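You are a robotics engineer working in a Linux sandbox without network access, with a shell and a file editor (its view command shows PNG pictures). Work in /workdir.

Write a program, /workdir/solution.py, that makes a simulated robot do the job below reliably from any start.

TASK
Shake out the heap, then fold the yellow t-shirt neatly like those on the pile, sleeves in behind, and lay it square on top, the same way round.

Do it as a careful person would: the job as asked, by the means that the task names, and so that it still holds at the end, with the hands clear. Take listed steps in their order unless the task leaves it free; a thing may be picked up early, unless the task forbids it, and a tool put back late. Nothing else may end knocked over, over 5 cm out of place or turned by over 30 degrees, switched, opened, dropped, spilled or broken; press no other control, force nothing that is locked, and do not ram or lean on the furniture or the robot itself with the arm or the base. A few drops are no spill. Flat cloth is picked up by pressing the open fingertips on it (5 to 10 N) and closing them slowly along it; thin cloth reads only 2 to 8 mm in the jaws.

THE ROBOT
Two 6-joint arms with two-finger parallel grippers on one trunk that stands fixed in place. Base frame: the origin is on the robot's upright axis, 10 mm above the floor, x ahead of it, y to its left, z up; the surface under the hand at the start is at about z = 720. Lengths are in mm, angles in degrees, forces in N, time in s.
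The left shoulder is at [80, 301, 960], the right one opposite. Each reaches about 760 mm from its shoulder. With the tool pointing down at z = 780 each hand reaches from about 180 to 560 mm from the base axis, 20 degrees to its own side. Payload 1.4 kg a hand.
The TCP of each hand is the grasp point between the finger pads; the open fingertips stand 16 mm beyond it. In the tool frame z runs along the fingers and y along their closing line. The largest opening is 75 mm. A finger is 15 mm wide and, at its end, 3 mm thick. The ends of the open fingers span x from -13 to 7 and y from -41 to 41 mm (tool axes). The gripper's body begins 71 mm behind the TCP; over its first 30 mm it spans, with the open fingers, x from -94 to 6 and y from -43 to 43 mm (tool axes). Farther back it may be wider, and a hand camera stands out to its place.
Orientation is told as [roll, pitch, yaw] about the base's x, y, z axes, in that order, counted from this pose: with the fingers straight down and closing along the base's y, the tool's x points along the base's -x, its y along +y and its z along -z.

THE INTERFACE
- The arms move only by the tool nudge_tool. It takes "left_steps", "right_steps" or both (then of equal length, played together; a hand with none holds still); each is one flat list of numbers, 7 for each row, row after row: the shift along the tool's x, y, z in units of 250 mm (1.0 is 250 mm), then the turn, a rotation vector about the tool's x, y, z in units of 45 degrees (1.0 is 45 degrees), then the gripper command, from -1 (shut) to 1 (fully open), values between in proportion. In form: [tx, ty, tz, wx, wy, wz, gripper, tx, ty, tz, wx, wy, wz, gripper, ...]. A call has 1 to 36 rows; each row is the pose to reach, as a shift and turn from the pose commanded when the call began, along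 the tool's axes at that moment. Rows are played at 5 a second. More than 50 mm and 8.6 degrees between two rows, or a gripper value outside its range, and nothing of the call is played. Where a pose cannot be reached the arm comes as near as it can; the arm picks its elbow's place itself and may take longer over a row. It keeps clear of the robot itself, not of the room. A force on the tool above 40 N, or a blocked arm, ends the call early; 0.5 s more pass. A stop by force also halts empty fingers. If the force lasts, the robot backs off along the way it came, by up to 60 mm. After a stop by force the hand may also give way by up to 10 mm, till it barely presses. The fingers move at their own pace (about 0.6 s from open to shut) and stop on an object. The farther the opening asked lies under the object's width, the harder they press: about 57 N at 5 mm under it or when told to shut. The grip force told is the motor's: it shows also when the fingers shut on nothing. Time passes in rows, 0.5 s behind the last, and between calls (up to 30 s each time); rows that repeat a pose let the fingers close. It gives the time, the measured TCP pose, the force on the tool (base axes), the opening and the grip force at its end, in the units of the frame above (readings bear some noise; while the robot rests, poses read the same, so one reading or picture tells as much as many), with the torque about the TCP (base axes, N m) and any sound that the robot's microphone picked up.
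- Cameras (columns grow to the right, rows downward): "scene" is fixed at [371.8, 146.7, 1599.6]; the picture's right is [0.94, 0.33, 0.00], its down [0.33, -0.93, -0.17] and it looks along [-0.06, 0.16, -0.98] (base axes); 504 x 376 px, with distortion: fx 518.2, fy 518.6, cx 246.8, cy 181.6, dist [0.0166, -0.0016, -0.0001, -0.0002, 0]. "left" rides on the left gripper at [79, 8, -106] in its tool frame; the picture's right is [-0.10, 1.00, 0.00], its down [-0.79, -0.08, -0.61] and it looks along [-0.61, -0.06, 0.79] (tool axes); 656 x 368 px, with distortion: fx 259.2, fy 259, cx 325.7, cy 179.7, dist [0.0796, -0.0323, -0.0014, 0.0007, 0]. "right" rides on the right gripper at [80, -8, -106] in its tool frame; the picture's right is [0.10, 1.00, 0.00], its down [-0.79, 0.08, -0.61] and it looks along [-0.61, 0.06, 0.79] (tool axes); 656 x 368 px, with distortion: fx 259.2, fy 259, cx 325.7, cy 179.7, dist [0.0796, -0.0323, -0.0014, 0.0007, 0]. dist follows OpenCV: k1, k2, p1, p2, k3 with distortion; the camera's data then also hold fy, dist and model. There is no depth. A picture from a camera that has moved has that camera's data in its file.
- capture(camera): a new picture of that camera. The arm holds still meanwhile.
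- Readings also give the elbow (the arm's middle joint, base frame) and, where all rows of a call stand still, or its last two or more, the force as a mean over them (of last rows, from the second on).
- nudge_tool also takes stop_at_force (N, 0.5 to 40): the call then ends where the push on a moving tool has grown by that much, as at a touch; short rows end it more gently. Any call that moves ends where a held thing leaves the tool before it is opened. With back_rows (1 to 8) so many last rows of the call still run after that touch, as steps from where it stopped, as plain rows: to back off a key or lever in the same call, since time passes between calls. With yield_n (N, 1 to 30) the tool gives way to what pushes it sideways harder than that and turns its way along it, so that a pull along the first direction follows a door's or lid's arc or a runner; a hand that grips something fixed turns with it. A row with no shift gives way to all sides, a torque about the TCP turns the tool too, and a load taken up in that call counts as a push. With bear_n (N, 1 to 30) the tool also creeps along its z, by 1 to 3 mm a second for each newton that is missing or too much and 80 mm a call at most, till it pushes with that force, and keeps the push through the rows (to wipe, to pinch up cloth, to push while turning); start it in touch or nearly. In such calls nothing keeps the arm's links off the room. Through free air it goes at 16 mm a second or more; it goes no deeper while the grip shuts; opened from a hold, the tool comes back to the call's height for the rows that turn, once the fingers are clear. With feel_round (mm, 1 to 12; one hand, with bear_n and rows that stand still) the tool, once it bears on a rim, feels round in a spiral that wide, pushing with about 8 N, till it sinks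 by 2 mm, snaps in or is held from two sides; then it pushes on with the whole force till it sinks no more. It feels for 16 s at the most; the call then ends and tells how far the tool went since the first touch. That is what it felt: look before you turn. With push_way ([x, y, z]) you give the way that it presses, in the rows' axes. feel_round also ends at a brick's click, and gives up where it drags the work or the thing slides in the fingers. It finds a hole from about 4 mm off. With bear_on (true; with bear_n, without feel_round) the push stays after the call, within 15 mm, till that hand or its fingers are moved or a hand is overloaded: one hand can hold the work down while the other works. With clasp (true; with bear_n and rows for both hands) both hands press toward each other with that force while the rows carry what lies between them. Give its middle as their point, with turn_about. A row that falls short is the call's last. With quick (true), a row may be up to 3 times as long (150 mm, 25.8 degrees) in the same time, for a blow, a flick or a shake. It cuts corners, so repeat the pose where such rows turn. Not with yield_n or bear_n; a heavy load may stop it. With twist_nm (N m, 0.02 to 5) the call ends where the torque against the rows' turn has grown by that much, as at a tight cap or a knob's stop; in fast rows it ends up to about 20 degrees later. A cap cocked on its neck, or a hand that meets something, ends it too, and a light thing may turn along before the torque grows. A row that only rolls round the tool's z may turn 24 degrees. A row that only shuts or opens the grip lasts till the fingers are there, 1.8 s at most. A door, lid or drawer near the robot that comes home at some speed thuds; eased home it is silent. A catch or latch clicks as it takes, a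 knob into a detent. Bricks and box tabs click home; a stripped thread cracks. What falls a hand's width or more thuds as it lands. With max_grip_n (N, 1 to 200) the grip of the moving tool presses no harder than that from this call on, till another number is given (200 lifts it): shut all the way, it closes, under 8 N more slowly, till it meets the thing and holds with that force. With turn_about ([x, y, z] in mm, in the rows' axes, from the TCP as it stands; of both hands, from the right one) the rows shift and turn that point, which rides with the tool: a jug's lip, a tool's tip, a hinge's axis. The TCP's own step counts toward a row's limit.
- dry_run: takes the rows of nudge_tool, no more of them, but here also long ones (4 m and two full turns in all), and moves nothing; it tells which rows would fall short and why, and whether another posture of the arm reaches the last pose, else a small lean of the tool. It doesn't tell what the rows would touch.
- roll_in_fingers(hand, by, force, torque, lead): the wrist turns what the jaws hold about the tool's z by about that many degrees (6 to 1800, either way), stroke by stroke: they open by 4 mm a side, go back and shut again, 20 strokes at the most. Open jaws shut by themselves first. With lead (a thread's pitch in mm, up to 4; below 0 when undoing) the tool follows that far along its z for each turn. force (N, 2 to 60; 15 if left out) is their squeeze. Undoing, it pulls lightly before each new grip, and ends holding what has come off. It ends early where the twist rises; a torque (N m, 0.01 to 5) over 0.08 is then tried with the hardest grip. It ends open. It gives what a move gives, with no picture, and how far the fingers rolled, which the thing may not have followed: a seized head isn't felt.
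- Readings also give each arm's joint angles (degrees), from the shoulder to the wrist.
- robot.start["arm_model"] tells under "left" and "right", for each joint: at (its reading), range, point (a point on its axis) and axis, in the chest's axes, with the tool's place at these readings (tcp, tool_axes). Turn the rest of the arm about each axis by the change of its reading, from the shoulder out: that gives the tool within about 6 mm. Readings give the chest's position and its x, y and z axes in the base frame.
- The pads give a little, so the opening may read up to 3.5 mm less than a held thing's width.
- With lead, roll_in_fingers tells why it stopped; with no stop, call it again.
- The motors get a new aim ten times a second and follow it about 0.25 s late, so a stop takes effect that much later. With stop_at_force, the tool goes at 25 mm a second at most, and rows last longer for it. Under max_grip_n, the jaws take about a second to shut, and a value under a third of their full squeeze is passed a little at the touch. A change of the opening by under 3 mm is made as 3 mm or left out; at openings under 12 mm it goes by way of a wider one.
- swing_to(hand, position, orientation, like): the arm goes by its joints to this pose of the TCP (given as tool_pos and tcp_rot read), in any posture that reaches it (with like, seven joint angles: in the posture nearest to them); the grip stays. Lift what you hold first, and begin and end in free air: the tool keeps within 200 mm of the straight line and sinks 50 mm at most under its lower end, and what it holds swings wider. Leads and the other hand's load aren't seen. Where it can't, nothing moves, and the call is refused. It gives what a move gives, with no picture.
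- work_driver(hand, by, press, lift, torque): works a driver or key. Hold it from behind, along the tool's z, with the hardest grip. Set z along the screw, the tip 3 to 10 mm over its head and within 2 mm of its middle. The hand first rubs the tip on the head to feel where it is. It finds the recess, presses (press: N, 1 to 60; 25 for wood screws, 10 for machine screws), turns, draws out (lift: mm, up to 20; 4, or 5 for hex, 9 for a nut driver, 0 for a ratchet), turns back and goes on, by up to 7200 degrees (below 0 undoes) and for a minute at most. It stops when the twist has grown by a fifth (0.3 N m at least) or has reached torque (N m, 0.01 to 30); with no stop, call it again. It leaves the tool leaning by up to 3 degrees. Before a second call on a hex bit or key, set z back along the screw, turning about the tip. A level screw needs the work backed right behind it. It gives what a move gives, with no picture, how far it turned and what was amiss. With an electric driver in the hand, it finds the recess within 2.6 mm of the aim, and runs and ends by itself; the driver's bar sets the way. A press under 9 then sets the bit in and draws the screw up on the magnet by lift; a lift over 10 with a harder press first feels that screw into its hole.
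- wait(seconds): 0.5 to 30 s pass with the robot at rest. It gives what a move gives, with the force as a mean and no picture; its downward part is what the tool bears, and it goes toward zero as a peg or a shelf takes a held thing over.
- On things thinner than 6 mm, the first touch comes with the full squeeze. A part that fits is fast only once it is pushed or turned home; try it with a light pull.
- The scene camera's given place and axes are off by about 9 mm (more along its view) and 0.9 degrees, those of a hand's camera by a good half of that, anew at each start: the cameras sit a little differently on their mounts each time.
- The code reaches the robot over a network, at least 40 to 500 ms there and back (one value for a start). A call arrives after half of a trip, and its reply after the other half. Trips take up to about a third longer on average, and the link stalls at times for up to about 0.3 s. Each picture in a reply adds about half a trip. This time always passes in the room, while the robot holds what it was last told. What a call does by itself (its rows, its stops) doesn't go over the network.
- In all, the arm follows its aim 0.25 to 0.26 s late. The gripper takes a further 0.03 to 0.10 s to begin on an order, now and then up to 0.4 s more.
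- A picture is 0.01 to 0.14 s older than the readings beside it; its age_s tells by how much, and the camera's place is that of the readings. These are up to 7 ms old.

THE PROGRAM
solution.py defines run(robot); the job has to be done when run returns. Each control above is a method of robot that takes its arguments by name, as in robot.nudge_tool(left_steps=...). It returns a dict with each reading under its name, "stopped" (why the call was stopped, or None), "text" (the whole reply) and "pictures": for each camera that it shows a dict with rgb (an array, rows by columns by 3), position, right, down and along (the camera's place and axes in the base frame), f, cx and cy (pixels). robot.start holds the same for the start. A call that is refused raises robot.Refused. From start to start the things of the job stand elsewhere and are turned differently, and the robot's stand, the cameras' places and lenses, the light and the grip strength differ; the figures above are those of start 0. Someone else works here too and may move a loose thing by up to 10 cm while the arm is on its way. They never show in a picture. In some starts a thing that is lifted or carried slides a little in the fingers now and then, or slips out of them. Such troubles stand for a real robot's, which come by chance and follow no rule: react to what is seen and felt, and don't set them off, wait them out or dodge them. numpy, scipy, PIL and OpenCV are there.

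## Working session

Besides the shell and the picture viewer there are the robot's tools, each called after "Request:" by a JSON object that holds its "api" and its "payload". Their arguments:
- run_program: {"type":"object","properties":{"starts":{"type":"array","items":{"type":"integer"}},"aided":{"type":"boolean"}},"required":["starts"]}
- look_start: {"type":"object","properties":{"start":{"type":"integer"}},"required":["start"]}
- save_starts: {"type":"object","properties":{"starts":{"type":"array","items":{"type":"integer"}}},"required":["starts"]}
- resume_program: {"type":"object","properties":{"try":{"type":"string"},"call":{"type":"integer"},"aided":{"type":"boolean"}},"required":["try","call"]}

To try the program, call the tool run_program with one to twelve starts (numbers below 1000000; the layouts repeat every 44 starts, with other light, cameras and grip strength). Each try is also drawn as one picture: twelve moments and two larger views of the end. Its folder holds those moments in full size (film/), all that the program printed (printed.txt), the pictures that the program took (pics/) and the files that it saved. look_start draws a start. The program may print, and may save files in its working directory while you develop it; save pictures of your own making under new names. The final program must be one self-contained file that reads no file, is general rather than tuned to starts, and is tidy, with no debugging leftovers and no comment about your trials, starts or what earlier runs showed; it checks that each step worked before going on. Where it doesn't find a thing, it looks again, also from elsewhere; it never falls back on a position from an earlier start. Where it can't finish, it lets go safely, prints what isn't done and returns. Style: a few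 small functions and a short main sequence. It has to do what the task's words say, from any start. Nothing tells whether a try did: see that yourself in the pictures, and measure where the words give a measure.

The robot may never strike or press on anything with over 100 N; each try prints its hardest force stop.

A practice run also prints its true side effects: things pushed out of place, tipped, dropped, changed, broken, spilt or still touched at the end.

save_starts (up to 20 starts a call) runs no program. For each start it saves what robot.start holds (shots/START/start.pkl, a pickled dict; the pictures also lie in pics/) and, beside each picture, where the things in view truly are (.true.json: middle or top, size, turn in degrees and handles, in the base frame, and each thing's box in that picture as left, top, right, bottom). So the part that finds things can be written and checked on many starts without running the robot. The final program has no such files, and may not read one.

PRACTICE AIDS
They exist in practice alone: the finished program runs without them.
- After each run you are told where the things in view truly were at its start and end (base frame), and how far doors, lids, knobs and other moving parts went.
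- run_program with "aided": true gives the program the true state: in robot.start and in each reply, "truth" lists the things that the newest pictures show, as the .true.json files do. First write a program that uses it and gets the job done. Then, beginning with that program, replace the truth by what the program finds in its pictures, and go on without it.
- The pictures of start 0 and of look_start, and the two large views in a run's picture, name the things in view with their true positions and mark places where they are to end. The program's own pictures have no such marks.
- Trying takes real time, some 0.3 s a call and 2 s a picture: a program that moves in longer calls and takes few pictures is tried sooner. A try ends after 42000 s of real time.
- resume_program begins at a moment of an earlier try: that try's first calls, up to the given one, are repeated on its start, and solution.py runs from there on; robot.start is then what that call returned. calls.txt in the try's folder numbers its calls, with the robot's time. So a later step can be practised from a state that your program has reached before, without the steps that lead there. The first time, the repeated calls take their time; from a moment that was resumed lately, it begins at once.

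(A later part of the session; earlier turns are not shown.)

```bash
cd /workdir; cat src/f_fold.py
```

```text
# ---------------------------------------------------------------- folding

def outermost(shirt, place, side, first, last):
    """Where to take hold of the spread shirt's side edge, between two distances from its collar."""
    along = place.local(shirt.points)[:, 0]
    return shirt.farthest(place.direction + 90 * side, 17, (along > first) & (along < last))


def turn_in(rig, place, start, end, high, low, lean, roll):
    """Take the edge of the cloth and lay it over sideways, in an arc so high and ending so low."""
    side = np.sign(place.local(start)[1])
    inward = -side * place.axes[1]
    last = dict(at=end + 45 * inward, h=low, yaw=place.direction, lean=lean, spin=0, grip=0, press=0)
    roll = next((r for r in range(roll, 0, -5) if rig.reaches(LEFT, dict(last, roll=side * r))), 0)
    print('turn in', start, place.local(start), place.local(end), roll)  # DEV
    pinch(rig, {LEFT: dict(at=start, h=110, inward=bearing(inward), yaw=place.direction, lean=lean, roll=-8 * side)}, 44, 3, 10, 1.0)
    carry(rig, {LEFT: [dict(at=start + (end - start) * (1 - heading(t)[0]) / 2, h=8 + (low - 4) * t / 180 + high * heading(t)[1],
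                            roll=side * min(roll, t / 3)) for t in range(30, 181, 30)]}, step=30)
    rig.move({LEFT: [dict(at=end + 3 * inward, h=low, grip=16, rows=3), dict(at=end + 40 * inward, h=low + 12, rows=3), dict(h=110)]})


def fold_side(rig, shirt, side):
    """Fold a side and its sleeve onto the back, narrower at the hem, which is to lie hidden."""
    place, _ = shirt.as_spread(right_half=HALF_STRIP if side > 0 else HALF_SHIRT)
    print('place', place.middle, place.direction, _)  # DEV
    for band, u, v, narrower, arc in (((360, 370), 365, 154, 3, (50, 16, 18, 40)), (SLEEVE_BAND, 110, 220, 1 + 5 * side, (75, 22, 0, 40))):
        for _ in range(4):
            start = outermost(shirt, place, side, *band)
            out = side * place.local(start)[1]
            if out < 105:
                break
            try:
                turn_in(rig, place, start, place.at(u, side * (rig.pile.size[1] - narrower - min(v, out + 55))), *arc)
            except Failed as failure:
                print("trying again:", failure)
                set_down(rig)
            shirt = find_shirt(rig, place.at(210, 0), 6)
        else:
            raise Failed("a side of the shirt does not stay folded")
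    return shirt


def draw_near(rig, shirt):
    """Swing the half folded shirt, one end after the other, to where both hands reach it."""
    for _ in range(6):
        place, _ = shirt.as_spread(right_half=HALF_STRIP)
        collar, hem = place.at(10, 0), place.at(415, 0)
        print('near', collar.round(), hem.round(), round(_, 2))  # DEV
        if hem[1] > max(STRIP_Y + 35, collar[1] - 40) or hem[0] < HEM_X - 22:
            start, end, pivot = place.at(315, -45), hem, collar
        elif collar[1] > STRIP_Y + 15:
            start, end, pivot = place.at(110, -45), collar, hem
        else:
            return shirt
        rise = np.degrees(np.arcsin(np.clip((STRIP_Y - pivot[1]) / length(end - pivot), -0.7, 0.7)))
        turn = np.sign(end[0] - pivot[0]) * rise - place.direction
        farther = max(HEM_X - collar[0] - 405 * heading(rise)[0], 0) * (end is hem)
        swing(rig, start, pivot + length(start - pivot) * heading(bearing(start - pivot) + turn) + [farther, 0], pivot, place.direction)
        shirt = find_shirt(rig, (collar + hem) / 2 - [0, 80], 6)
    raise Failed("the shirt could not be drawn near")


def astride(box, span, way):
    """Waypoints for the hands at both sides of a box, leaning toward each other, from (u, h, lean, flip).

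    flip turns what they hold forward over its end.
    """
    return {hand: [dict(at=box.at(u, side * span / 2), h=h, yaw=box.direction - 90 * side, lean=lean, roll=0,
                        spin=90 + side * flip) for u, h, lean, flip in way] for hand, side in SIDES.items()}


def take_shoulders(rig, shirt, strip):
    """Take both shoulders of the strip; gives the distance of the hands at which they hold it taut."""
    along, across = strip.local(shirt.points).T
    grips, bite = {}, 26
    for hand, side in SIDES.items():
        u = along[side * across > 40].min() + 35
        edge = side_edges(shirt, strip, u)[hand]
        point, = astride(strip, 2 * (abs(edge) - bite), [(u, 130, 14, 0)])[hand]
        grips[hand] = dict(point, inward=point["yaw"])
    pinch(rig, grips, 2 * bite + 8, 3.2, 10, 1.4)
    return length(grips[LEFT]["at"] - grips[RIGHT]["at"]) + 14


def flat_part(rig, line, width):
    """The middle line of the part of the strip that still lies flat, and how far along it the left hand sees cloth."""
    view = rig.close_view(LEFT, 8, rig.state[LEFT]["at"] - (0, 15), rig.state[LEFT]["at"] + (150, 90), 1.0)
    edge = line.local(view.xy[:, :-3][view.cloth[:, :-3] & ~view.cloth[:, 1:-2] & view.seen[:, 3:]])
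    if len(edge) < 20:
        raise Failed("the hem is not where it should be")
    fit = least_squares(lambda x: np.polyval(x, edge[:, 0]) - edge[:, 1], [0, np.percentile(edge[:, 1], 75)],
                        bounds=([-0.2, -300], [0.2, 300]), loss="cauchy", f_scale=2)
    end = edge[abs(fit.fun) < 6, 0].max()
    slope = 0.7 * fit.x[0]
    print('flat', round(end), round(np.polyval(fit.x, end) - width / 2), round(bearing((1, fit.x[0]))))  # DEV
    return Box(line.at(0, np.polyval(fit.x, end) - slope * end - width / 2), line.direction + bearing((1, slope))), end


def fold_across(rig, shirt):
    """Roll the shoulders over onto the hem, low so that the sleeves stay in, drawing the strip nearer between the rolls."""
    def rolled(box, way):
        return astride(box, span, [(u, h, 45, 180) for u, h in way])

    strip = shirt.box(0)
    width = np.ptp(list(side_edges(shirt, strip, strip.size[0] / 2 - 40).values())) + 17
    span = take_shoulders(rig, shirt, strip)
    flat = line = Box(strip.at(284 - strip.middle[0], 0), strip.direction)
    carry(rig, astride(line, span, [(-12, 20, 32, 0), (-6, 32, 34, 40), (8, 42, 38, 90), (30, 44, 45, 140), (52, 44, 45, 180)]), step=22)
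    for way in ([(135, 42), (145, 22)], [(25, 55), (120, 55), (143, 40), (148, 22)]):
        carry(rig, rolled(flat, way), step=22)
        snap(rig, 'roll')  # DEV
        back = np.clip(258 - flat_part(rig, line, width)[1], 6, 100)
        rig.move({hand: [dict(h=5, press=4.5, rows=4), point, {}, dict(h=30, press=0, rows=2)]
                  for hand, (point,) in rolled(line, [(back, 5)]).items()}, step=18)
        snap(rig, 'roll')  # DEV
        flat, hem = flat_part(rig, line, width)
    last = hem + 34
    carry(rig, rolled(flat, [(back + 10, 65), (last - 25, 78), (last + 5, 45), (last, 12)]), step=22)
    draw_away(rig, flat, 20, 7)
    rig.park(RIGHT)


def draw_away(rig, box, opening, dip):
    """Open both hands and draw them off to the sides of a box, which flattens the edges that they held."""
    with suppress(Failed):
        rig.move({hand: [dict(at=rig.state[hand]["at"] + side * out * box.axes[1], h=rig.state[hand]["h"] + up, grip=opening, rows=4)
                         for out, up in ((3, -dip), (55, 12 - dip), (58, 70))] for hand, side in SIDES.items()})


def at_side(box, u, v, h, tilt, lean=0, **more):
    """A waypoint at a box's side, the jaws closing across it and their tips tilted toward its middle line."""
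    return dict(at=box.at(u, v), h=h, yaw=box.direction, lean=lean, roll=-np.sign(v) * tilt, **more)


def side_edges(garment, box, u):
    along, across = box.local(garment.points).T
    return {LEFT: across[abs(along - u) < 8].max(), RIGHT: across[abs(along - u) < 8].min()}


def seen_edge(rig, hand, box, u, edge):
    """A side edge as the hand that hovers over it sees it."""
    view = rig.close_view(hand, 14, box.at(u, edge) - 45, box.at(u, edge) + 45, 1.0)
    along, across = box.local(view.xy[~view.cloth]).T
    beyond = SIDES[hand] * (across[abs(along - u) < 4] - edge)
    beyond = beyond[abs(beyond) < 20]
    print('edge', hand, beyond.min() if len(beyond) else None); glimpse(rig, view, hand, box.at(u, edge), box.at(u, edge + SIDES[hand] * min(beyond, default=0)))  # DEV
    return edge + SIDES[hand] * min(beyond, default=0)


def scoop(rig, box, u, edges):
    """Take side edges through all their layers: one finger pins the cloth while the other slides under it."""
    def stance(edge, grip, **more):
        tilt = np.degrees(np.arcsin(12 / max(grip, 23)))
        ahead = grip / 7 * (edge < 0)  # the right hand starts at full stretch, its inner finger trailing
        return at_side(box, u + ahead, edge - np.sign(edge) * (bite + grip * (0.15 - heading(tilt)[0] / 2)), tilt=tilt, grip=grip, **more)

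    bite = max((edges[LEFT] - edges[RIGHT]) / 2 - 52, 38)
    rig.move({hand: [READY[hand], stance(edge, OPEN, h=130), dict(h=55), {}] for hand, edge in edges.items()}, quick=True)
    edges = {hand: seen_edge(rig, hand, box, u, edge) for hand, edge in edges.items()}
    for bite, least in ((bite, 5.7), (bite + 8, 5.5), (bite + 15, 5.0)):
        rig.move({hand: [stance(edge, OPEN, h=40, rows=3), dict(h=12), dict(h=1, rows=2), dict(press=5, rows=3),
                         *[stance(edge, grip, h=1, rows=2) for grip in (55, 38, 25, 14, 0, 0)], dict(h=12, press=0)]
                  for hand, edge in edges.items()})
        print('scoop', round(bite), *[rig.reading[hand + "_gripper_width"] for hand in edges])  # DEV
        edges = {hand: edge for hand, edge in edges.items() if not rig.holds(hand, least)}
        if not edges:
            return
    raise Failed("not all layers were caught")


def check_neat(shirt, pile, direction, creases):
    """The box of a folded shirt that points roughly in this direction, if it is like those on the pile."""
    box = shirt.box(direction)
    along, across = (box.local(shirt.points) - box.local(shirt.mark)).T
    plain = (shirt.depth > 14) & (np.hypot(along - 10, across) > 58) & (along < 55)
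    print('neat', (box.size - pile.size).round(), box.local(shirt.mark).round(), (abs(box.local(shirt.outline)) - box.size / 2).max(0).round(), round(along[abs(across) < 12].max(initial=0)), np.percentile(shirt.view.shade(shirt.points[plain]), 97).round(2))  # DEV
    if (abs(box.size - pile.size - (-1, 5)) > 16.5).any():
        raise Failed("the folded shirt is not of the pile's size")
    if not box.covers(shirt.outline, np.array([20, 14])).all():
        raise Failed("something sticks out of the folded shirt")
    if not shirt.shows_print(box) or abs(box.local(shirt.mark)[1]) > 20 or along[abs(across) < 12].max() < 90:
        raise Failed("the collar does not show in the middle")
    if np.percentile(shirt.view.shade(shirt.points[plain]), 97) > creases:
        raise Failed("the folded shirt is not smooth")
    return box


def take_packet(rig):
    """Take the folded shirt at both sides, through shoulders and hem; gives its box and its whole length."""
    shirt = find_shirt(rig, np.array([350, STRIP_Y]), 18)
    packet = check_neat(shirt, rig.pile, 0, creases=0.15)
    rig.park(LEFT)
    find_pile(rig, rig.pile.middle, rig.pile.top, packet)
    tips = packet.local(shirt.points)[:, 0].max()
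    scoop(rig, packet, tips - 92, side_edges(shirt, packet, tips - 92))
    return packet, tips + packet.size[0] / 2


def lay_on_pile(rig, packet, whole):
    """Let the packet hang from the hands, and lay it on the pile from the fold on, drawing it out smooth."""
    def way(box, points):
        return {hand: [rig.lean_clear(hand, at_side(box, u, v + SIDES[hand] * 6, h, 40, lean)) for u, h, lean in points]
                for hand, v in held.items()}

    held = {hand: packet.local(rig.state[hand]["at"])[1] for hand in HANDS}
    u, top, lean = packet.local(rig.state[LEFT]["at"])[0], rig.pile.top, 25
    hang = u + packet.size[0] / 2
    carry(rig, way(packet, [(u, 50, 0), (u - 25, 130, lean), (u - 50, top + hang + 45, lean)]), step=22)
    goal = Box(rig.pile.at(2 - whole / 2, 3), rig.pile.direction - 1)
    first = max(10, *[235 - goal.at(0, v)[0] for v in held.values()])
    while first < hang and not rig.reaches(RIGHT, *way(goal, [(first, top + hang + up, lean) for up in (-10, 45)])[RIGHT]):
        first += 4
    carry(rig, way(goal, [(first, top + hang + 45, lean)]), step=25)
    carry(rig, way(goal, [(first, top + hang + 15, lean)] * 5))
    snap(rig, 'over'); print('first', round(first), round(hang)); rig.robot.shirt and (hands(rig), print('HANG', goal.local(np.array(rig.robot.shirt['corners'])[:, :2]).round().tolist(), np.c_[goal.local(rig.robot.own[:, :2]), rig.robot.own[:, 2] - rig.table].astype(int).tolist()))  # DEV
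    descent = [(max(hang * ahead, first), top + 28 + (hang - 35) * high, lean * high)
               for ahead, high in ((0.1, 1), (0.4, 0.82), (0.68, 0.58), (0.9, 0.28), (1.06, 0))]
    carry(rig, way(goal, descent + [(hang + 2, top + 12, 0)]), step=15)
    draw_away(rig, goal, 40, 3)
    rig.park(LEFT)


def pat(rig):
    """Press the puffs out of the pile's top with the open fingers."""
    pile = rig.pile
    for u, v in product((50, 5, -40, -80), (-40, 40)):
        over = dict(at=pile.at(u, v), h=pile.top + 65, yaw=pile.direction, lean=0, roll=0, spin=0, grip=OPEN, press=0)
        with suppress(Failed):
            rig.move({RIGHT: [over]}, quick=True)
            rig.move({RIGHT: [dict(h=pile.top + 8, rows=4), dict(press=5, rows=3), dict(over, rows=3)]})


def check_stacked(rig):
    """Make sure that the shirt lies neat and square on the pile; else lift it off again."""
    pile = rig.pile
    shirt = survey(rig, RIGHT, pile.middle, pile.top + 20)
    b = shirt.box(pile.direction); print('END', pile.local(b.middle), round(b.direction - pile.direction)); rig.robot.shirt and truth_in(rig)  # DEV
    try:
        box = check_neat(shirt, pile, pile.direction, creases=0.1)
        if length(box.middle - pile.middle) > 15 or abs(box.direction - pile.direction) > 8:
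            raise Failed("the shirt does not lie square on the pile")
    except Failed:
        if rig.has_time():
            pinch(rig, {RIGHT: grip_at(RIGHT, pile.at(-10, 0), pile.direction, 0, 150)}, 32, 3, floor=pile.top + 8)
            carry(rig, {RIGHT: [dict(h=430, lean=40)]})
        raise
```

```bash
cd /workdir; cat src/a_geometry.py src/b_vision.py src/c_rig.py
```

```text
"""Shake out a heaped t-shirt, fold it with the sleeves behind and lay it on the pile."""
from contextlib import suppress
from itertools import product

import cv2
import numpy as np
from scipy import ndimage
from scipy.optimize import least_squares
from scipy.spatial.transform import Rotation

LEFT, RIGHT = HANDS = ("left", "right")
SIDES = {LEFT: 1, RIGHT: -1}
ARM_BASE = {LEFT: np.array([60.0, 300.0]), RIGHT: np.array([60.0, -300.0])}
SHOULDER_OUT, SHOULDER_Z, UPPER_ARM, FOREARM, WRIST_LINK = 20.0, 960.0, 264.0, 252.2, 74.0
JOINT_MIN = np.array([-130, -80, 19, -70, -80, -113])
JOINT_MAX = np.array([130, 110, 156, 98, 80, 113])
TIP = np.array([-3.0, 0.0, 16.0])  # fingertips from the TCP, tool axes
WRIST = np.array([-41.0, 0.0, -182.3])  # wrist from the fingertips
LENS = np.array([82.0, 0.0, -122.0])  # hand camera from the fingertips
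MOTOR = np.array([-72.0, 0.0, -110.0])  # the far end of the gripper's body
PALM = np.array(list(product((-90, 10), (-45, 45), [-87])))  # the corners of the gripper's body
TRUNK = np.array([197, 520, 895])  # camera and motor have to stay beyond one of these
COLUMN = 112.0  # and so far from the arm's upright axis
DOWN = np.diag([-1.0, 1.0, -1.0])
REACH = 674.0  # on the table, from an arm's base
OPEN = 75.0
FINGER_HALF = 10.0
EVASIONS = np.array(sorted(product(range(-30, 31, 3), range(-50, 61)), key=lambda e: np.hypot(*e)))  # of yaw and lean
JOINT_STIFFNESS = np.array([80e3, 80e3, 40e3])  # shoulder, elbow, wrist: N mm per radian
# How far off the readings may be: the six joints, the arm's base, the camera's turn and its shift.
LIKELY_ERROR = np.array([0.3, 0.6, 0.5, 3, 3, 3, 12, 12, 4, 0.4, 0.4, 0.4, 5, 5, 6])
JOINTS, BASE, LENS_TURN, LENS_SHIFT = slice(0, 6), slice(6, 9), slice(9, 12), slice(12, 15)
PARK = {LEFT: dict(at=(230, 640), h=220, yaw=60, lean=10), RIGHT: dict(at=(290, -480), h=240, yaw=0, lean=10)}
READY = {LEFT: dict(at=(400, 420), h=200, yaw=10, lean=10, roll=0, spin=0),
         RIGHT: dict(at=(240, 40), h=200, yaw=62, lean=15, roll=0, spin=0)}
WORK_MIDDLE = np.array([440.0, 380.0])
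LAID = np.array([285.0, 280.0])  # where the laid shirt's near edge has to be for both hands to reach its right shoulder
HEM_X, STRIP_Y = 675.0, 280.0  # where the shirt has to lie for both hands to reach its shoulders
HANDOVER = np.array([348.0, 205.0])  # where both hands can pick up cloth
# Half the outline of the spread shirt: along it from the collar, and across from its middle line.
HALF_SHIRT = np.array([(13, 0), (0, 57), (37, 133), (110, 235), (188, 198), (183, 157), (425, 157)], float)
HALF_FLOPPED = np.array([(123, 0), (123, 120), (135, 235), (175, 235), (200, 157), (425, 157)], float)  # shoulders fallen over
HALF_STRIP = np.array([(13, 0), (0, 57), (15, 92), (425, 80)], float)  # side folded in
SHIRT_LENGTH = HALF_SHIRT[:, 0].max()
CUFF_SPAN = 2 * HALF_SHIRT[:, 1].max() - 10
SHOULDER = 97.0  # the middle of a shoulder seam, from the middle line
SLEEVE_BAND = (35, 195)  # between these distances from the collar lie the sleeves
PATIENCE = 2400.0  # seconds after which a step that failed is not begun anew


class Failed(Exception):
    """A step did not work."""


# ---------------------------------------------------------------- geometry

def heading(degrees):
    return np.array([np.cos(np.radians(degrees)), np.sin(np.radians(degrees))])


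def bearing(vector):
    return float(np.degrees(np.arctan2(vector[1], vector[0])))


def wrap(degrees):
    return (degrees + 180) % 360 - 180


def length(vector):
    return np.linalg.norm(vector, axis=-1)


def tool_axes(yaw, lean, roll=0.0, spin=0.0):
    """Fingers down and turned by yaw; their tips then point ahead by lean and to the left by roll, and spin."""
    angles = np.stack(np.broadcast_arrays(yaw, -np.asarray(lean), roll), -1)
    spun = Rotation.from_euler("z", spin, degrees=True).as_matrix()
    return Rotation.from_euler("ZYX", angles, degrees=True).as_matrix() @ spun @ DOWN


def joints_for(hand, tip, axes):
    """The arm's joint angles for a pose of the fingertips."""
    wrist = tip + axes @ WRIST
    away = wrist[..., :2] - ARM_BASE[hand]
    swing = np.arctan2(away[..., 1], away[..., 0])
    cos, sin = np.cos(swing)[..., None], np.sin(swing)[..., None]
    out = cos * axes[..., 0, :] + sin * axes[..., 1, :]
    across = cos * axes[..., 1, :] - sin * axes[..., 0, :]
    pitch = np.arctan2(out[..., 2], -axes[..., 2, 2])
    r = length(away) - SHOULDER_OUT - WRIST_LINK * np.sin(pitch)
    z = wrist[..., 2] - SHOULDER_Z + WRIST_LINK * np.cos(pitch)
    elbow = np.arccos(np.clip((r * r + z * z - UPPER_ARM ** 2 - FOREARM ** 2) / (2 * UPPER_ARM * FOREARM), -1, 1))
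    shoulder = np.arctan2(r, z) - np.arctan2(FOREARM * np.sin(elbow), UPPER_ARM + FOREARM * np.cos(elbow))
    return np.degrees(np.stack([swing, shoulder, elbow, np.pi - pitch - shoulder - elbow,
                                np.arcsin(np.clip(across[..., 2], -1, 1)),
                                np.arctan2(-across[..., 0], across[..., 1])], -1))


def pose_for(hand, joints):
    """The pose of the fingertips at these joint angles."""
    swing, shoulder, elbow, nod, tilt, spin = joints
    pitch = 180 - shoulder - elbow - nod
    z, r = UPPER_ARM * heading(shoulder) + FOREARM * heading(shoulder + elbow) + WRIST_LINK * heading(180 - pitch)
    axes = tool_axes(swing, pitch, tilt, spin)
    wrist = np.append(ARM_BASE[hand] + (SHOULDER_OUT + r) * heading(swing), SHOULDER_Z + z)
    return wrist - axes @ WRIST, axes


def steps_between(hand, start, end, step, turn):
    """In how many even steps the joints get from start to end, if the tool may only move and turn so far in each."""
    for count in range(1, 200):
        tips, axes = map(np.array, zip(*[pose_for(hand, joints[:6]) for joints in np.linspace(start, end, count + 1)]))
        turns = Rotation.from_matrix(axes[1:] @ axes[:-1].transpose(0, 2, 1)).magnitude()
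        if length(np.diff(tips - axes @ TIP, axis=0)).max() < step and turns.max() < np.radians(turn):
            break
    return count


def within_range(joints):
    return ((joints > JOINT_MIN) & (joints < JOINT_MAX)).all(-1)


# ---------------------------------------------------------------- pictures

def project(picture, place, axes, points):
    """Pixels of points, for a camera at that place with those axes; far outside where out of view."""
    local = (points - place) @ axes
    depth = np.maximum(local[..., 2], 1e-3)
    x, y = local[..., 0] / depth, local[..., 1] / depth
    k1, k2, p1, p2, k3 = picture["dist"]
    r = np.minimum(x * x + y * y, 2.6)
    scale = 1 + k1 * r + k2 * r * r + k3 * r ** 3
    x, y = np.clip(x, -3, 3), np.clip(y, -3, 3)
    return np.stack([picture["f"] * (x * scale + 2 * p1 * x * y + p2 * (r + 2 * x * x)) + picture["cx"],
                     picture["fy"] * (y * scale + 2 * p2 * x * y + p1 * (r + 2 * y * y)) + picture["cy"]], -1)


def clear_of_gripper(picture, tip, axes):
    """Which pixels of a hand camera its own open gripper leaves free."""
    finger = np.array([(-13, 33, 6), (15, 33, 6), (15, 46, 6), (-13, 46, 6),
                       (15, 30, -66), (15, 68, -66), (-60, 30, -76), (-60, 90, -76)])
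    body = np.array([(x, y, -84) for x in (16, -90) for y in (-66, 66)])
    free = np.ones(picture["rgb"].shape[:2], np.uint8)
    for part in (finger, finger * [1, -1, 1], body):
        pixels = project(picture, picture["place"], picture["axes"], tip + part @ axes.T)
        cv2.fillConvexPoly(free, cv2.convexHull(pixels.astype(np.int32)), 0)
    return free


class TopView:
    """A level plane as seen from above, pieced together from pictures; cloth within the box to ignore does not count."""

    def __init__(self, pictures, z, ignore=None, low=(120, -480), high=(920, 920), cell=2.0):
        self.low, self.cell = np.array(low, float), cell
        self.xy = np.stack(np.meshgrid(*[np.arange(a, b, cell) for a, b in zip(low, high)], indexing="ij"), -1)
        points = np.dstack([self.xy, np.full(self.xy.shape[:2], z)])
        self.rgb = np.zeros(points.shape, np.float32)
        slant = np.full(points.shape[:2], np.inf)
        for picture in pictures:
            pixels = project(picture, picture["place"], picture["axes"], points).astype(np.float32)
            own = length(self.xy - picture["place"][:2]) / (picture["place"][2] - z)
            better = (cv2.remap(picture["free"], pixels, None, cv2.INTER_NEAREST) > 0) & (own < np.minimum(slant, 1.6))
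            self.rgb[better] = cv2.remap(picture["rgb"], pixels, None, cv2.INTER_LINEAR,
                                         borderMode=cv2.BORDER_REPLICATE)[better]
            slant[better] = own[better]
        self.seen = np.isfinite(slant)
        self.known = self.seen & ~ignore.covers(self.xy, 20) if ignore else self.seen
        red, green, blue = cv2.split(cv2.GaussianBlur(self.rgb, (0, 0), 1.5 / cell))
        yellow = (np.minimum(red, green) - blue > 0.26 * (red + 12)) & (green - blue > 0.5 * (red - blue))
        self.cloth = ndimage.binary_opening(ndimage.binary_fill_holes(yellow & self.seen), iterations=2)

    def garments(self):
        """The yellow patches, largest first."""
        labels, count = ndimage.label(self.cloth & self.known)
        patches = [labels == k for k in range(1, count + 1)]
        return sorted((p for p in patches if p.sum() * self.cell ** 2 > 8000), key=np.sum, reverse=True)

    def inks(self, patch):
        """Maps of the share of browner, of paler and of dark dull marks among a patch's plain cloth."""
        red, green, blue = cv2.split(cv2.GaussianBlur(self.rgb, (0, 0), 1 / self.cell) + 8)
        hue, light = [value / np.median(value[patch]) for value in (green / red, green)]
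        pallor = blue / green - np.median((blue / green)[patch])
        inner = ndimage.binary_erosion(ndimage.binary_closing(patch, iterations=10), iterations=2)
        return [cv2.GaussianBlur(np.float32(marks & inner), (0, 0), 12 / self.cell)
                for marks in (hue < 0.9, pallor > 0.25, (hue < 0.98) & (pallor > 0.1) & (light < 0.6))]

    def printed(self, patch):
        """Where a patch has the most of both browner and paler marks, and their share there."""
        share = np.minimum(*self.inks(patch)[:2])
        return self.xy[np.unravel_index(share.argmax(), share.shape)], share.max()

    def shade(self, points):
        """How deep the narrow shadows of edges and creases are at these points."""
        light = cv2.GaussianBlur(np.log(self.rgb[..., 1] + 10), (0, 0), 0.8)
        cells = (np.asarray(points) - self.low) / self.cell
        return ndimage.map_coordinates(cv2.morphologyEx(light, cv2.MORPH_BLACKHAT, np.ones((11, 11))), np.moveaxis(cells, -1, 0), order=1)


class Box:
    """A rectangle on the table: u runs along it from its middle, v to the left."""

    def __init__(self, middle, direction, size=(0, 0), top=0):
        self.middle, self.direction, self.size, self.top = np.asarray(middle, float), direction, np.asarray(size, float), top
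        self.axes = np.array([heading(direction), heading(direction + 90)])

    def at(self, u, v):
        return self.middle + u * self.axes[0] + v * self.axes[1]

    def local(self, points):
        return (points - self.middle) @ self.axes.T

    def covers(self, points, margin=0):
        return (abs(self.local(points)) < self.size / 2 + margin).all(-1)


class Garment:
    """A yellow patch in a top view."""

    def __init__(self, view, patch):
        self.view, self.patch = view, patch
        self.points = view.xy[patch]
        self.area = patch.sum() * view.cell ** 2
        contour = max(cv2.findContours(patch.astype(np.uint8), cv2.RETR_EXTERNAL, cv2.CHAIN_APPROX_NONE)[0], key=len)
        self.outline = view.xy[contour[:, 0, 1], contour[:, 0, 0]]
        self.depth = ndimage.distance_transform_edt(patch)[patch] * view.cell
        self.mark, _ = view.printed(patch)

    def shows_print(self, box):
        """Whether the print is to be seen on the part that lies within a box."""
        part = self.patch & box.covers(self.view.xy)
        return part.any() and sum(marks.max() for marks in self.view.inks(part)[1:]) > 0.2

    def farthest(self, direction, inside=0, among=True):
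        """The point farthest in a direction among those that lie so far inside the outline."""
        points = self.points[(self.depth >= inside) & among]
        if not len(points):
            raise Failed("there is no cloth where it should be")
        return points[np.argmax(points @ heading(direction))]

    def box(self, roughly):
        """The rectangle whose sides follow the outline best, pointing roughly in this direction."""
        def misfit(x):
            return (abs(Box(x[:2], x[2]).local(self.outline)) - x[3:] / 2).max(-1)

        turns = roughly + np.arange(-45, 46, 3)
        spans = [np.ptp(Box((0, 0), turn).local(self.outline), axis=0) for turn in turns]
        best = np.argmin(np.prod(spans, -1))
        x = least_squares(misfit, [*self.points.mean(0), turns[best], *spans[best]], loss="soft_l1", f_scale=3).x
        return Box(x[:2], x[2], x[3:])

    def as_spread(self, left_half=HALF_SHIRT, right_half=HALF_SHIRT):
        """Where the shirt begins if it lies in this shape with its collar toward the robot, and their overlap."""
        shape = np.vstack([left_half, right_half[::-1] * [1, -1]]).astype(np.float32)

        def inside_by(x, points):
            return np.array([cv2.pointPolygonTest(shape, tuple(p), True) for p in Box(x[:2], x[2]).local(points)])

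        guess = self.points[:, 0].max() - SHIRT_LENGTH, self.points[:, 1].mean(), 0
        x = least_squares(inside_by, guess, args=(self.outline[::3],), loss="cauchy", f_scale=6,
                          jac=lambda x, p: np.transpose([inside_by(x + d, p) - inside_by(x - d, p) for d in np.eye(3) / 2])).x
        known = self.view.known[::4, ::4]
        covered, cloth = inside_by(x, self.view.xy[::4, ::4][known]) > 0, self.patch[::4, ::4][known]
        return Box(x[:2], x[2]), (covered & cloth).sum() / (covered | cloth).sum()


# ---------------------------------------------------------------- the robot

class Rig:
    """Both arms and their cameras, with the errors of their readings taken out.

    A hand's state is: at (x, y), h (of its lowest point over the table), yaw, lean, roll, spin, grip (opening) and press (N).
    """

    def __init__(self, robot):
        self.robot, self.reading = robot, robot.start
        self.table, self.pile = 730.0, None
        self.error = {hand: np.zeros(len(LIKELY_ERROR)) for hand in HANDS}
        self.state, self.command, self.mount = {hand: dict(grip=OPEN) for hand in HANDS}, {}, {}
        for hand in HANDS:
            tip, axes = self.read_pose(hand)
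            picture = robot.start["pictures"][hand]
            lens = np.stack([picture[k] for k in ("right", "down", "along")], -1)
            self.mount[hand] = axes.T @ (picture["position"] - tip), axes.T @ lens
        self.take_bearings()
        self.read_state()

    def read_pose(self, hand):
        axes = Rotation.from_euler("xyz", self.reading[hand + "_tcp_rot"], degrees=True).as_matrix() @ DOWN
        return self.reading[hand + "_tool_pos"] + axes @ TIP, axes

    def true_pose(self, hand):
        tip, axes = pose_for(hand, joints_for(hand, *self.read_pose(hand)) + self.error[hand][JOINTS])
        return tip + self.error[hand][BASE], axes

    def read_state(self):
        for hand in HANDS:
            tip, axes = self.true_pose(hand)
            yaw, pitch, roll = Rotation.from_matrix(axes @ DOWN).as_euler("ZYX", degrees=True)
            self.state[hand] = dict(at=tip[:2], h=tip[2] - self.table, yaw=yaw, lean=-pitch, roll=roll, spin=0,
                                    grip=self.state[hand]["grip"], press=0)

    def take_bearings(self, hands=HANDS):
        """Make the poses now read the commanded ones."""
        for hand in hands:
            self.command[hand] = self.read_pose(hand)
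            with suppress(self.robot.Refused):
                self.robot.swing_to(hand=hand, position=list(self.reading[hand + "_tool_pos"]),
                                    orientation=list(self.reading[hand + "_tcp_rot"]),
                                    like=list(self.reading[hand + "_joint angles"]))

    def clears_pile(self, tip, axes):
        """Whether camera and body of a gripper stay off the pile in these poses."""
        parts = np.array([tip + axes @ LENS - [0, 0, 16], *[tip + axes @ corner for corner in PALM]])
        return not self.pile or ~(self.pile.covers(parts[..., :2], 30) & (parts[..., 2] < self.table + self.pile.top + 10)).any(0)

    def aim(self, hand, state):
        """The joint angles to command for a state, turning and leaning the hand where it must; or None."""
        error, spin = self.error[hand], 0
        tip = np.append(state["at"], self.table + state["h"]) - error[BASE]
        for _ in range(3):
            wrist = (joints_for(hand, tip, tool_axes(state["yaw"], state["lean"], state["roll"], spin)) - error[JOINTS])[5]
            spin += np.clip(state["spin"] - spin, JOINT_MIN[5] + 3 - wrist, JOINT_MAX[5] - 3 - wrist)
        options = tool_axes(state["yaw"] + EVASIONS[:, 0], state["lean"] + EVASIONS[:, 1], state["roll"], spin)
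        tips = tip + np.outer(abs(options[:, 2, :2]) @ [FINGER_HALF, state["grip"] / 2], [0, 0, 1])
        joints = joints_for(hand, tips, options) - error[JOINTS]
        usable = within_range(joints)
        for part in (tips + options @ LENS, tips + options @ MOTOR):
            usable &= (abs(part) > TRUNK).any(-1) & (part[:, 2] > self.table + 38) & (length(part[:, :2] - ARM_BASE[hand]) > COLUMN)
        if not usable.any():
            return None
        joints = joints[np.argmax(usable * (1 + self.clears_pile(tips + error[BASE], options)))]
        links = [SHOULDER_OUT, UPPER_ARM * heading(joints[1])[1], FOREARM * heading(joints[1] + joints[2])[1]]
        levers = length(state["at"] - ARM_BASE[hand]) - np.cumsum(links)
        joints[1:4] += np.degrees(state["press"] * levers / JOINT_STIFFNESS)
        return joints

    def lean_clear(self, hand, point):
        """A waypoint leaned back just so far that the hand's camera stays off its arm's upright axis."""
        leans = point["lean"] - np.arange(70)
        lens = point["at"] + (tool_axes(point["yaw"], leans, point["roll"]) @ LENS - self.error[hand][BASE])[:, :2]
        return dict(point, lean=leans[np.argmax(np.minimum(length(lens - ARM_BASE[hand]), COLUMN + 2))])

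    def reaches(self, hand, *points):
        return all(self.aim(hand, {**self.state[hand], **point}) is not None for point in points)

    def way_to(self, hand, start, goal, count):
        """Evenly spaced joint angles and openings from one state to another: straight if possible."""
        states = [{key: value + (goal[key] - value) * k / count for key, value in start.items()} for k in range(1, count + 1)]
        aims = {k: joints for k, state in enumerate(states, 1) if (joints := self.aim(hand, state)) is not None}
        if count not in aims:
            raise Failed(f"{np.round(goal['at'])} is out of the {hand} hand's reach")
        return [np.append(aims[min(n for n in aims if n >= k)], state["grip"]) for k, state in enumerate(states, 1)]

    def move(self, ways, quick=False, step=None):
        """Take each hand through its list of waypoints; a waypoint names what changes. Quick moves go by the joints."""
        step, turn = step or (110 if quick else 45), 24 if quick else 8
        state = dict(self.state)
        rows = {hand: [np.append(joints_for(hand, *self.command[hand]), state[hand]["grip"])] for hand in ways}
        for points in zip(*ways.values()):
            goals = {hand: {key: np.asarray(point.get(key, value), float) for key, value in state[hand].items()}
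                     for hand, point in zip(ways, points)}
            count = max(point.get("rows", 1) for point in points)
            for hand in () if quick else ways:
                count = max(count, steps_between(hand, rows[hand][-1], *self.way_to(hand, state[hand], goals[hand], 1), step, turn))
            for aims in zip(*[self.way_to(hand, state[hand], goals[hand], count) for hand in ways]):
                parts = max(steps_between(hand, rows[hand][-1], aim, max(step, 48), turn) for hand, aim in zip(ways, aims))
                for hand, aim in zip(ways, aims):
                    rows[hand] += list(np.linspace(rows[hand][-1], aim, parts + 1)[1:])
            state.update(goals)
        self.state = state
        for first in range(1, len(rows[hand]), 36):
            self.play({hand: [(*pose_for(hand, row[:6]), row[6]) for row in rows[hand][first:first + 36]] for hand in ways}, quick)

    def play(self, rows, quick):
        steps = {}
        for hand, poses in rows.items():
            tip0, axes0 = self.command[hand]
            steps[hand + "_steps"] = [float(value) for tip, axes, grip in poses for value in (
                *axes0.T @ (tip - axes @ TIP - tip0 + axes0 @ TIP) / 250,
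                *Rotation.from_matrix(axes0.T @ axes).as_rotvec(degrees=True) / 45,
                np.clip(2 * grip / OPEN - 1, -1, 1))]
            self.command[hand] = poses[-1][:2]
        try:
            self.reading = self.robot.nudge_tool(quick=quick, **steps)
            trouble = self.reading["stopped"] or next((key for key in self.reading if "out of reach" in key), None)
        except self.robot.Refused as refusal:
            trouble = str(refusal)
        if trouble:
            short = max(length((self.read_pose(hand)[0] - self.command[hand][0])[:2]) for hand in rows)
            self.take_bearings()
            if self.reading.get("stopped") or short > 20:
                self.read_state()
                raise Failed(trouble)

    def camera(self, picture, error):
        """The true place and axes of the camera that took a picture."""
        offset, lens = self.mount[picture["hand"]]
        tip, axes = pose_for(picture["hand"], picture["joints"] + error[JOINTS])
        turn = Rotation.from_rotvec(error[LENS_TURN], degrees=True).as_matrix()
        return tip + error[BASE] + axes @ (offset + error[LENS_SHIFT]), axes @ turn @ lens

    def look(self, hand, **where):
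        """Take a picture with a hand's camera from a waypoint."""
        self.move({hand: [{"grip": OPEN, "roll": 0, "spin": 0, "press": 0, **where}, {}]}, quick=True)
        return self.picture(hand)

    def picture(self, hand):
        picture = dict(self.robot.capture(camera=hand)["pictures"][hand], hand=hand)
        picture.update(place=picture["position"], axes=np.stack([picture[k] for k in ("right", "down", "along")], -1))
        offset, lens = self.mount[hand]
        axes = picture["axes"] @ lens.T
        tip = picture["place"] - axes @ offset
        picture.update(joints=joints_for(hand, tip, axes), free=clear_of_gripper(picture, tip, axes))
        picture["place"], picture["axes"] = self.camera(picture, self.error[hand])
        return picture

    def close_view(self, hand, height, low, high, cell=2.0):
        """What a hand sees from where it is, between two corners."""
        picture = self.picture(hand)
        return TopView([dict(picture, free=picture["free"] + 1)], self.table + height, None, low, high, cell)

    def park(self, hand):
        """Bring a hand out from under the trunk, raise it, upright if it can be, and take it aside."""
        x, y = self.state[hand]["at"]
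        if x < 215 and self.state[hand]["h"] < 100:
            self.move({hand: [dict(at=(225, y), press=0)]})
        state = dict(self.state[hand], h=max(self.state[hand]["h"], 160), press=0)
        raised = [point for point in (dict(state, roll=0), state) if self.reaches(hand, point)]
        self.move({hand: raised[:1] + [dict(PARK[hand], roll=0, spin=0, press=0, grip=OPEN)]}, quick=True)
        self.take_bearings([hand])

    def has_time(self):
        return self.reading["time_s"] < PATIENCE

    def holds(self, hand, least=0.3):
        return self.reading[hand + "_gripper_width"] > least
```

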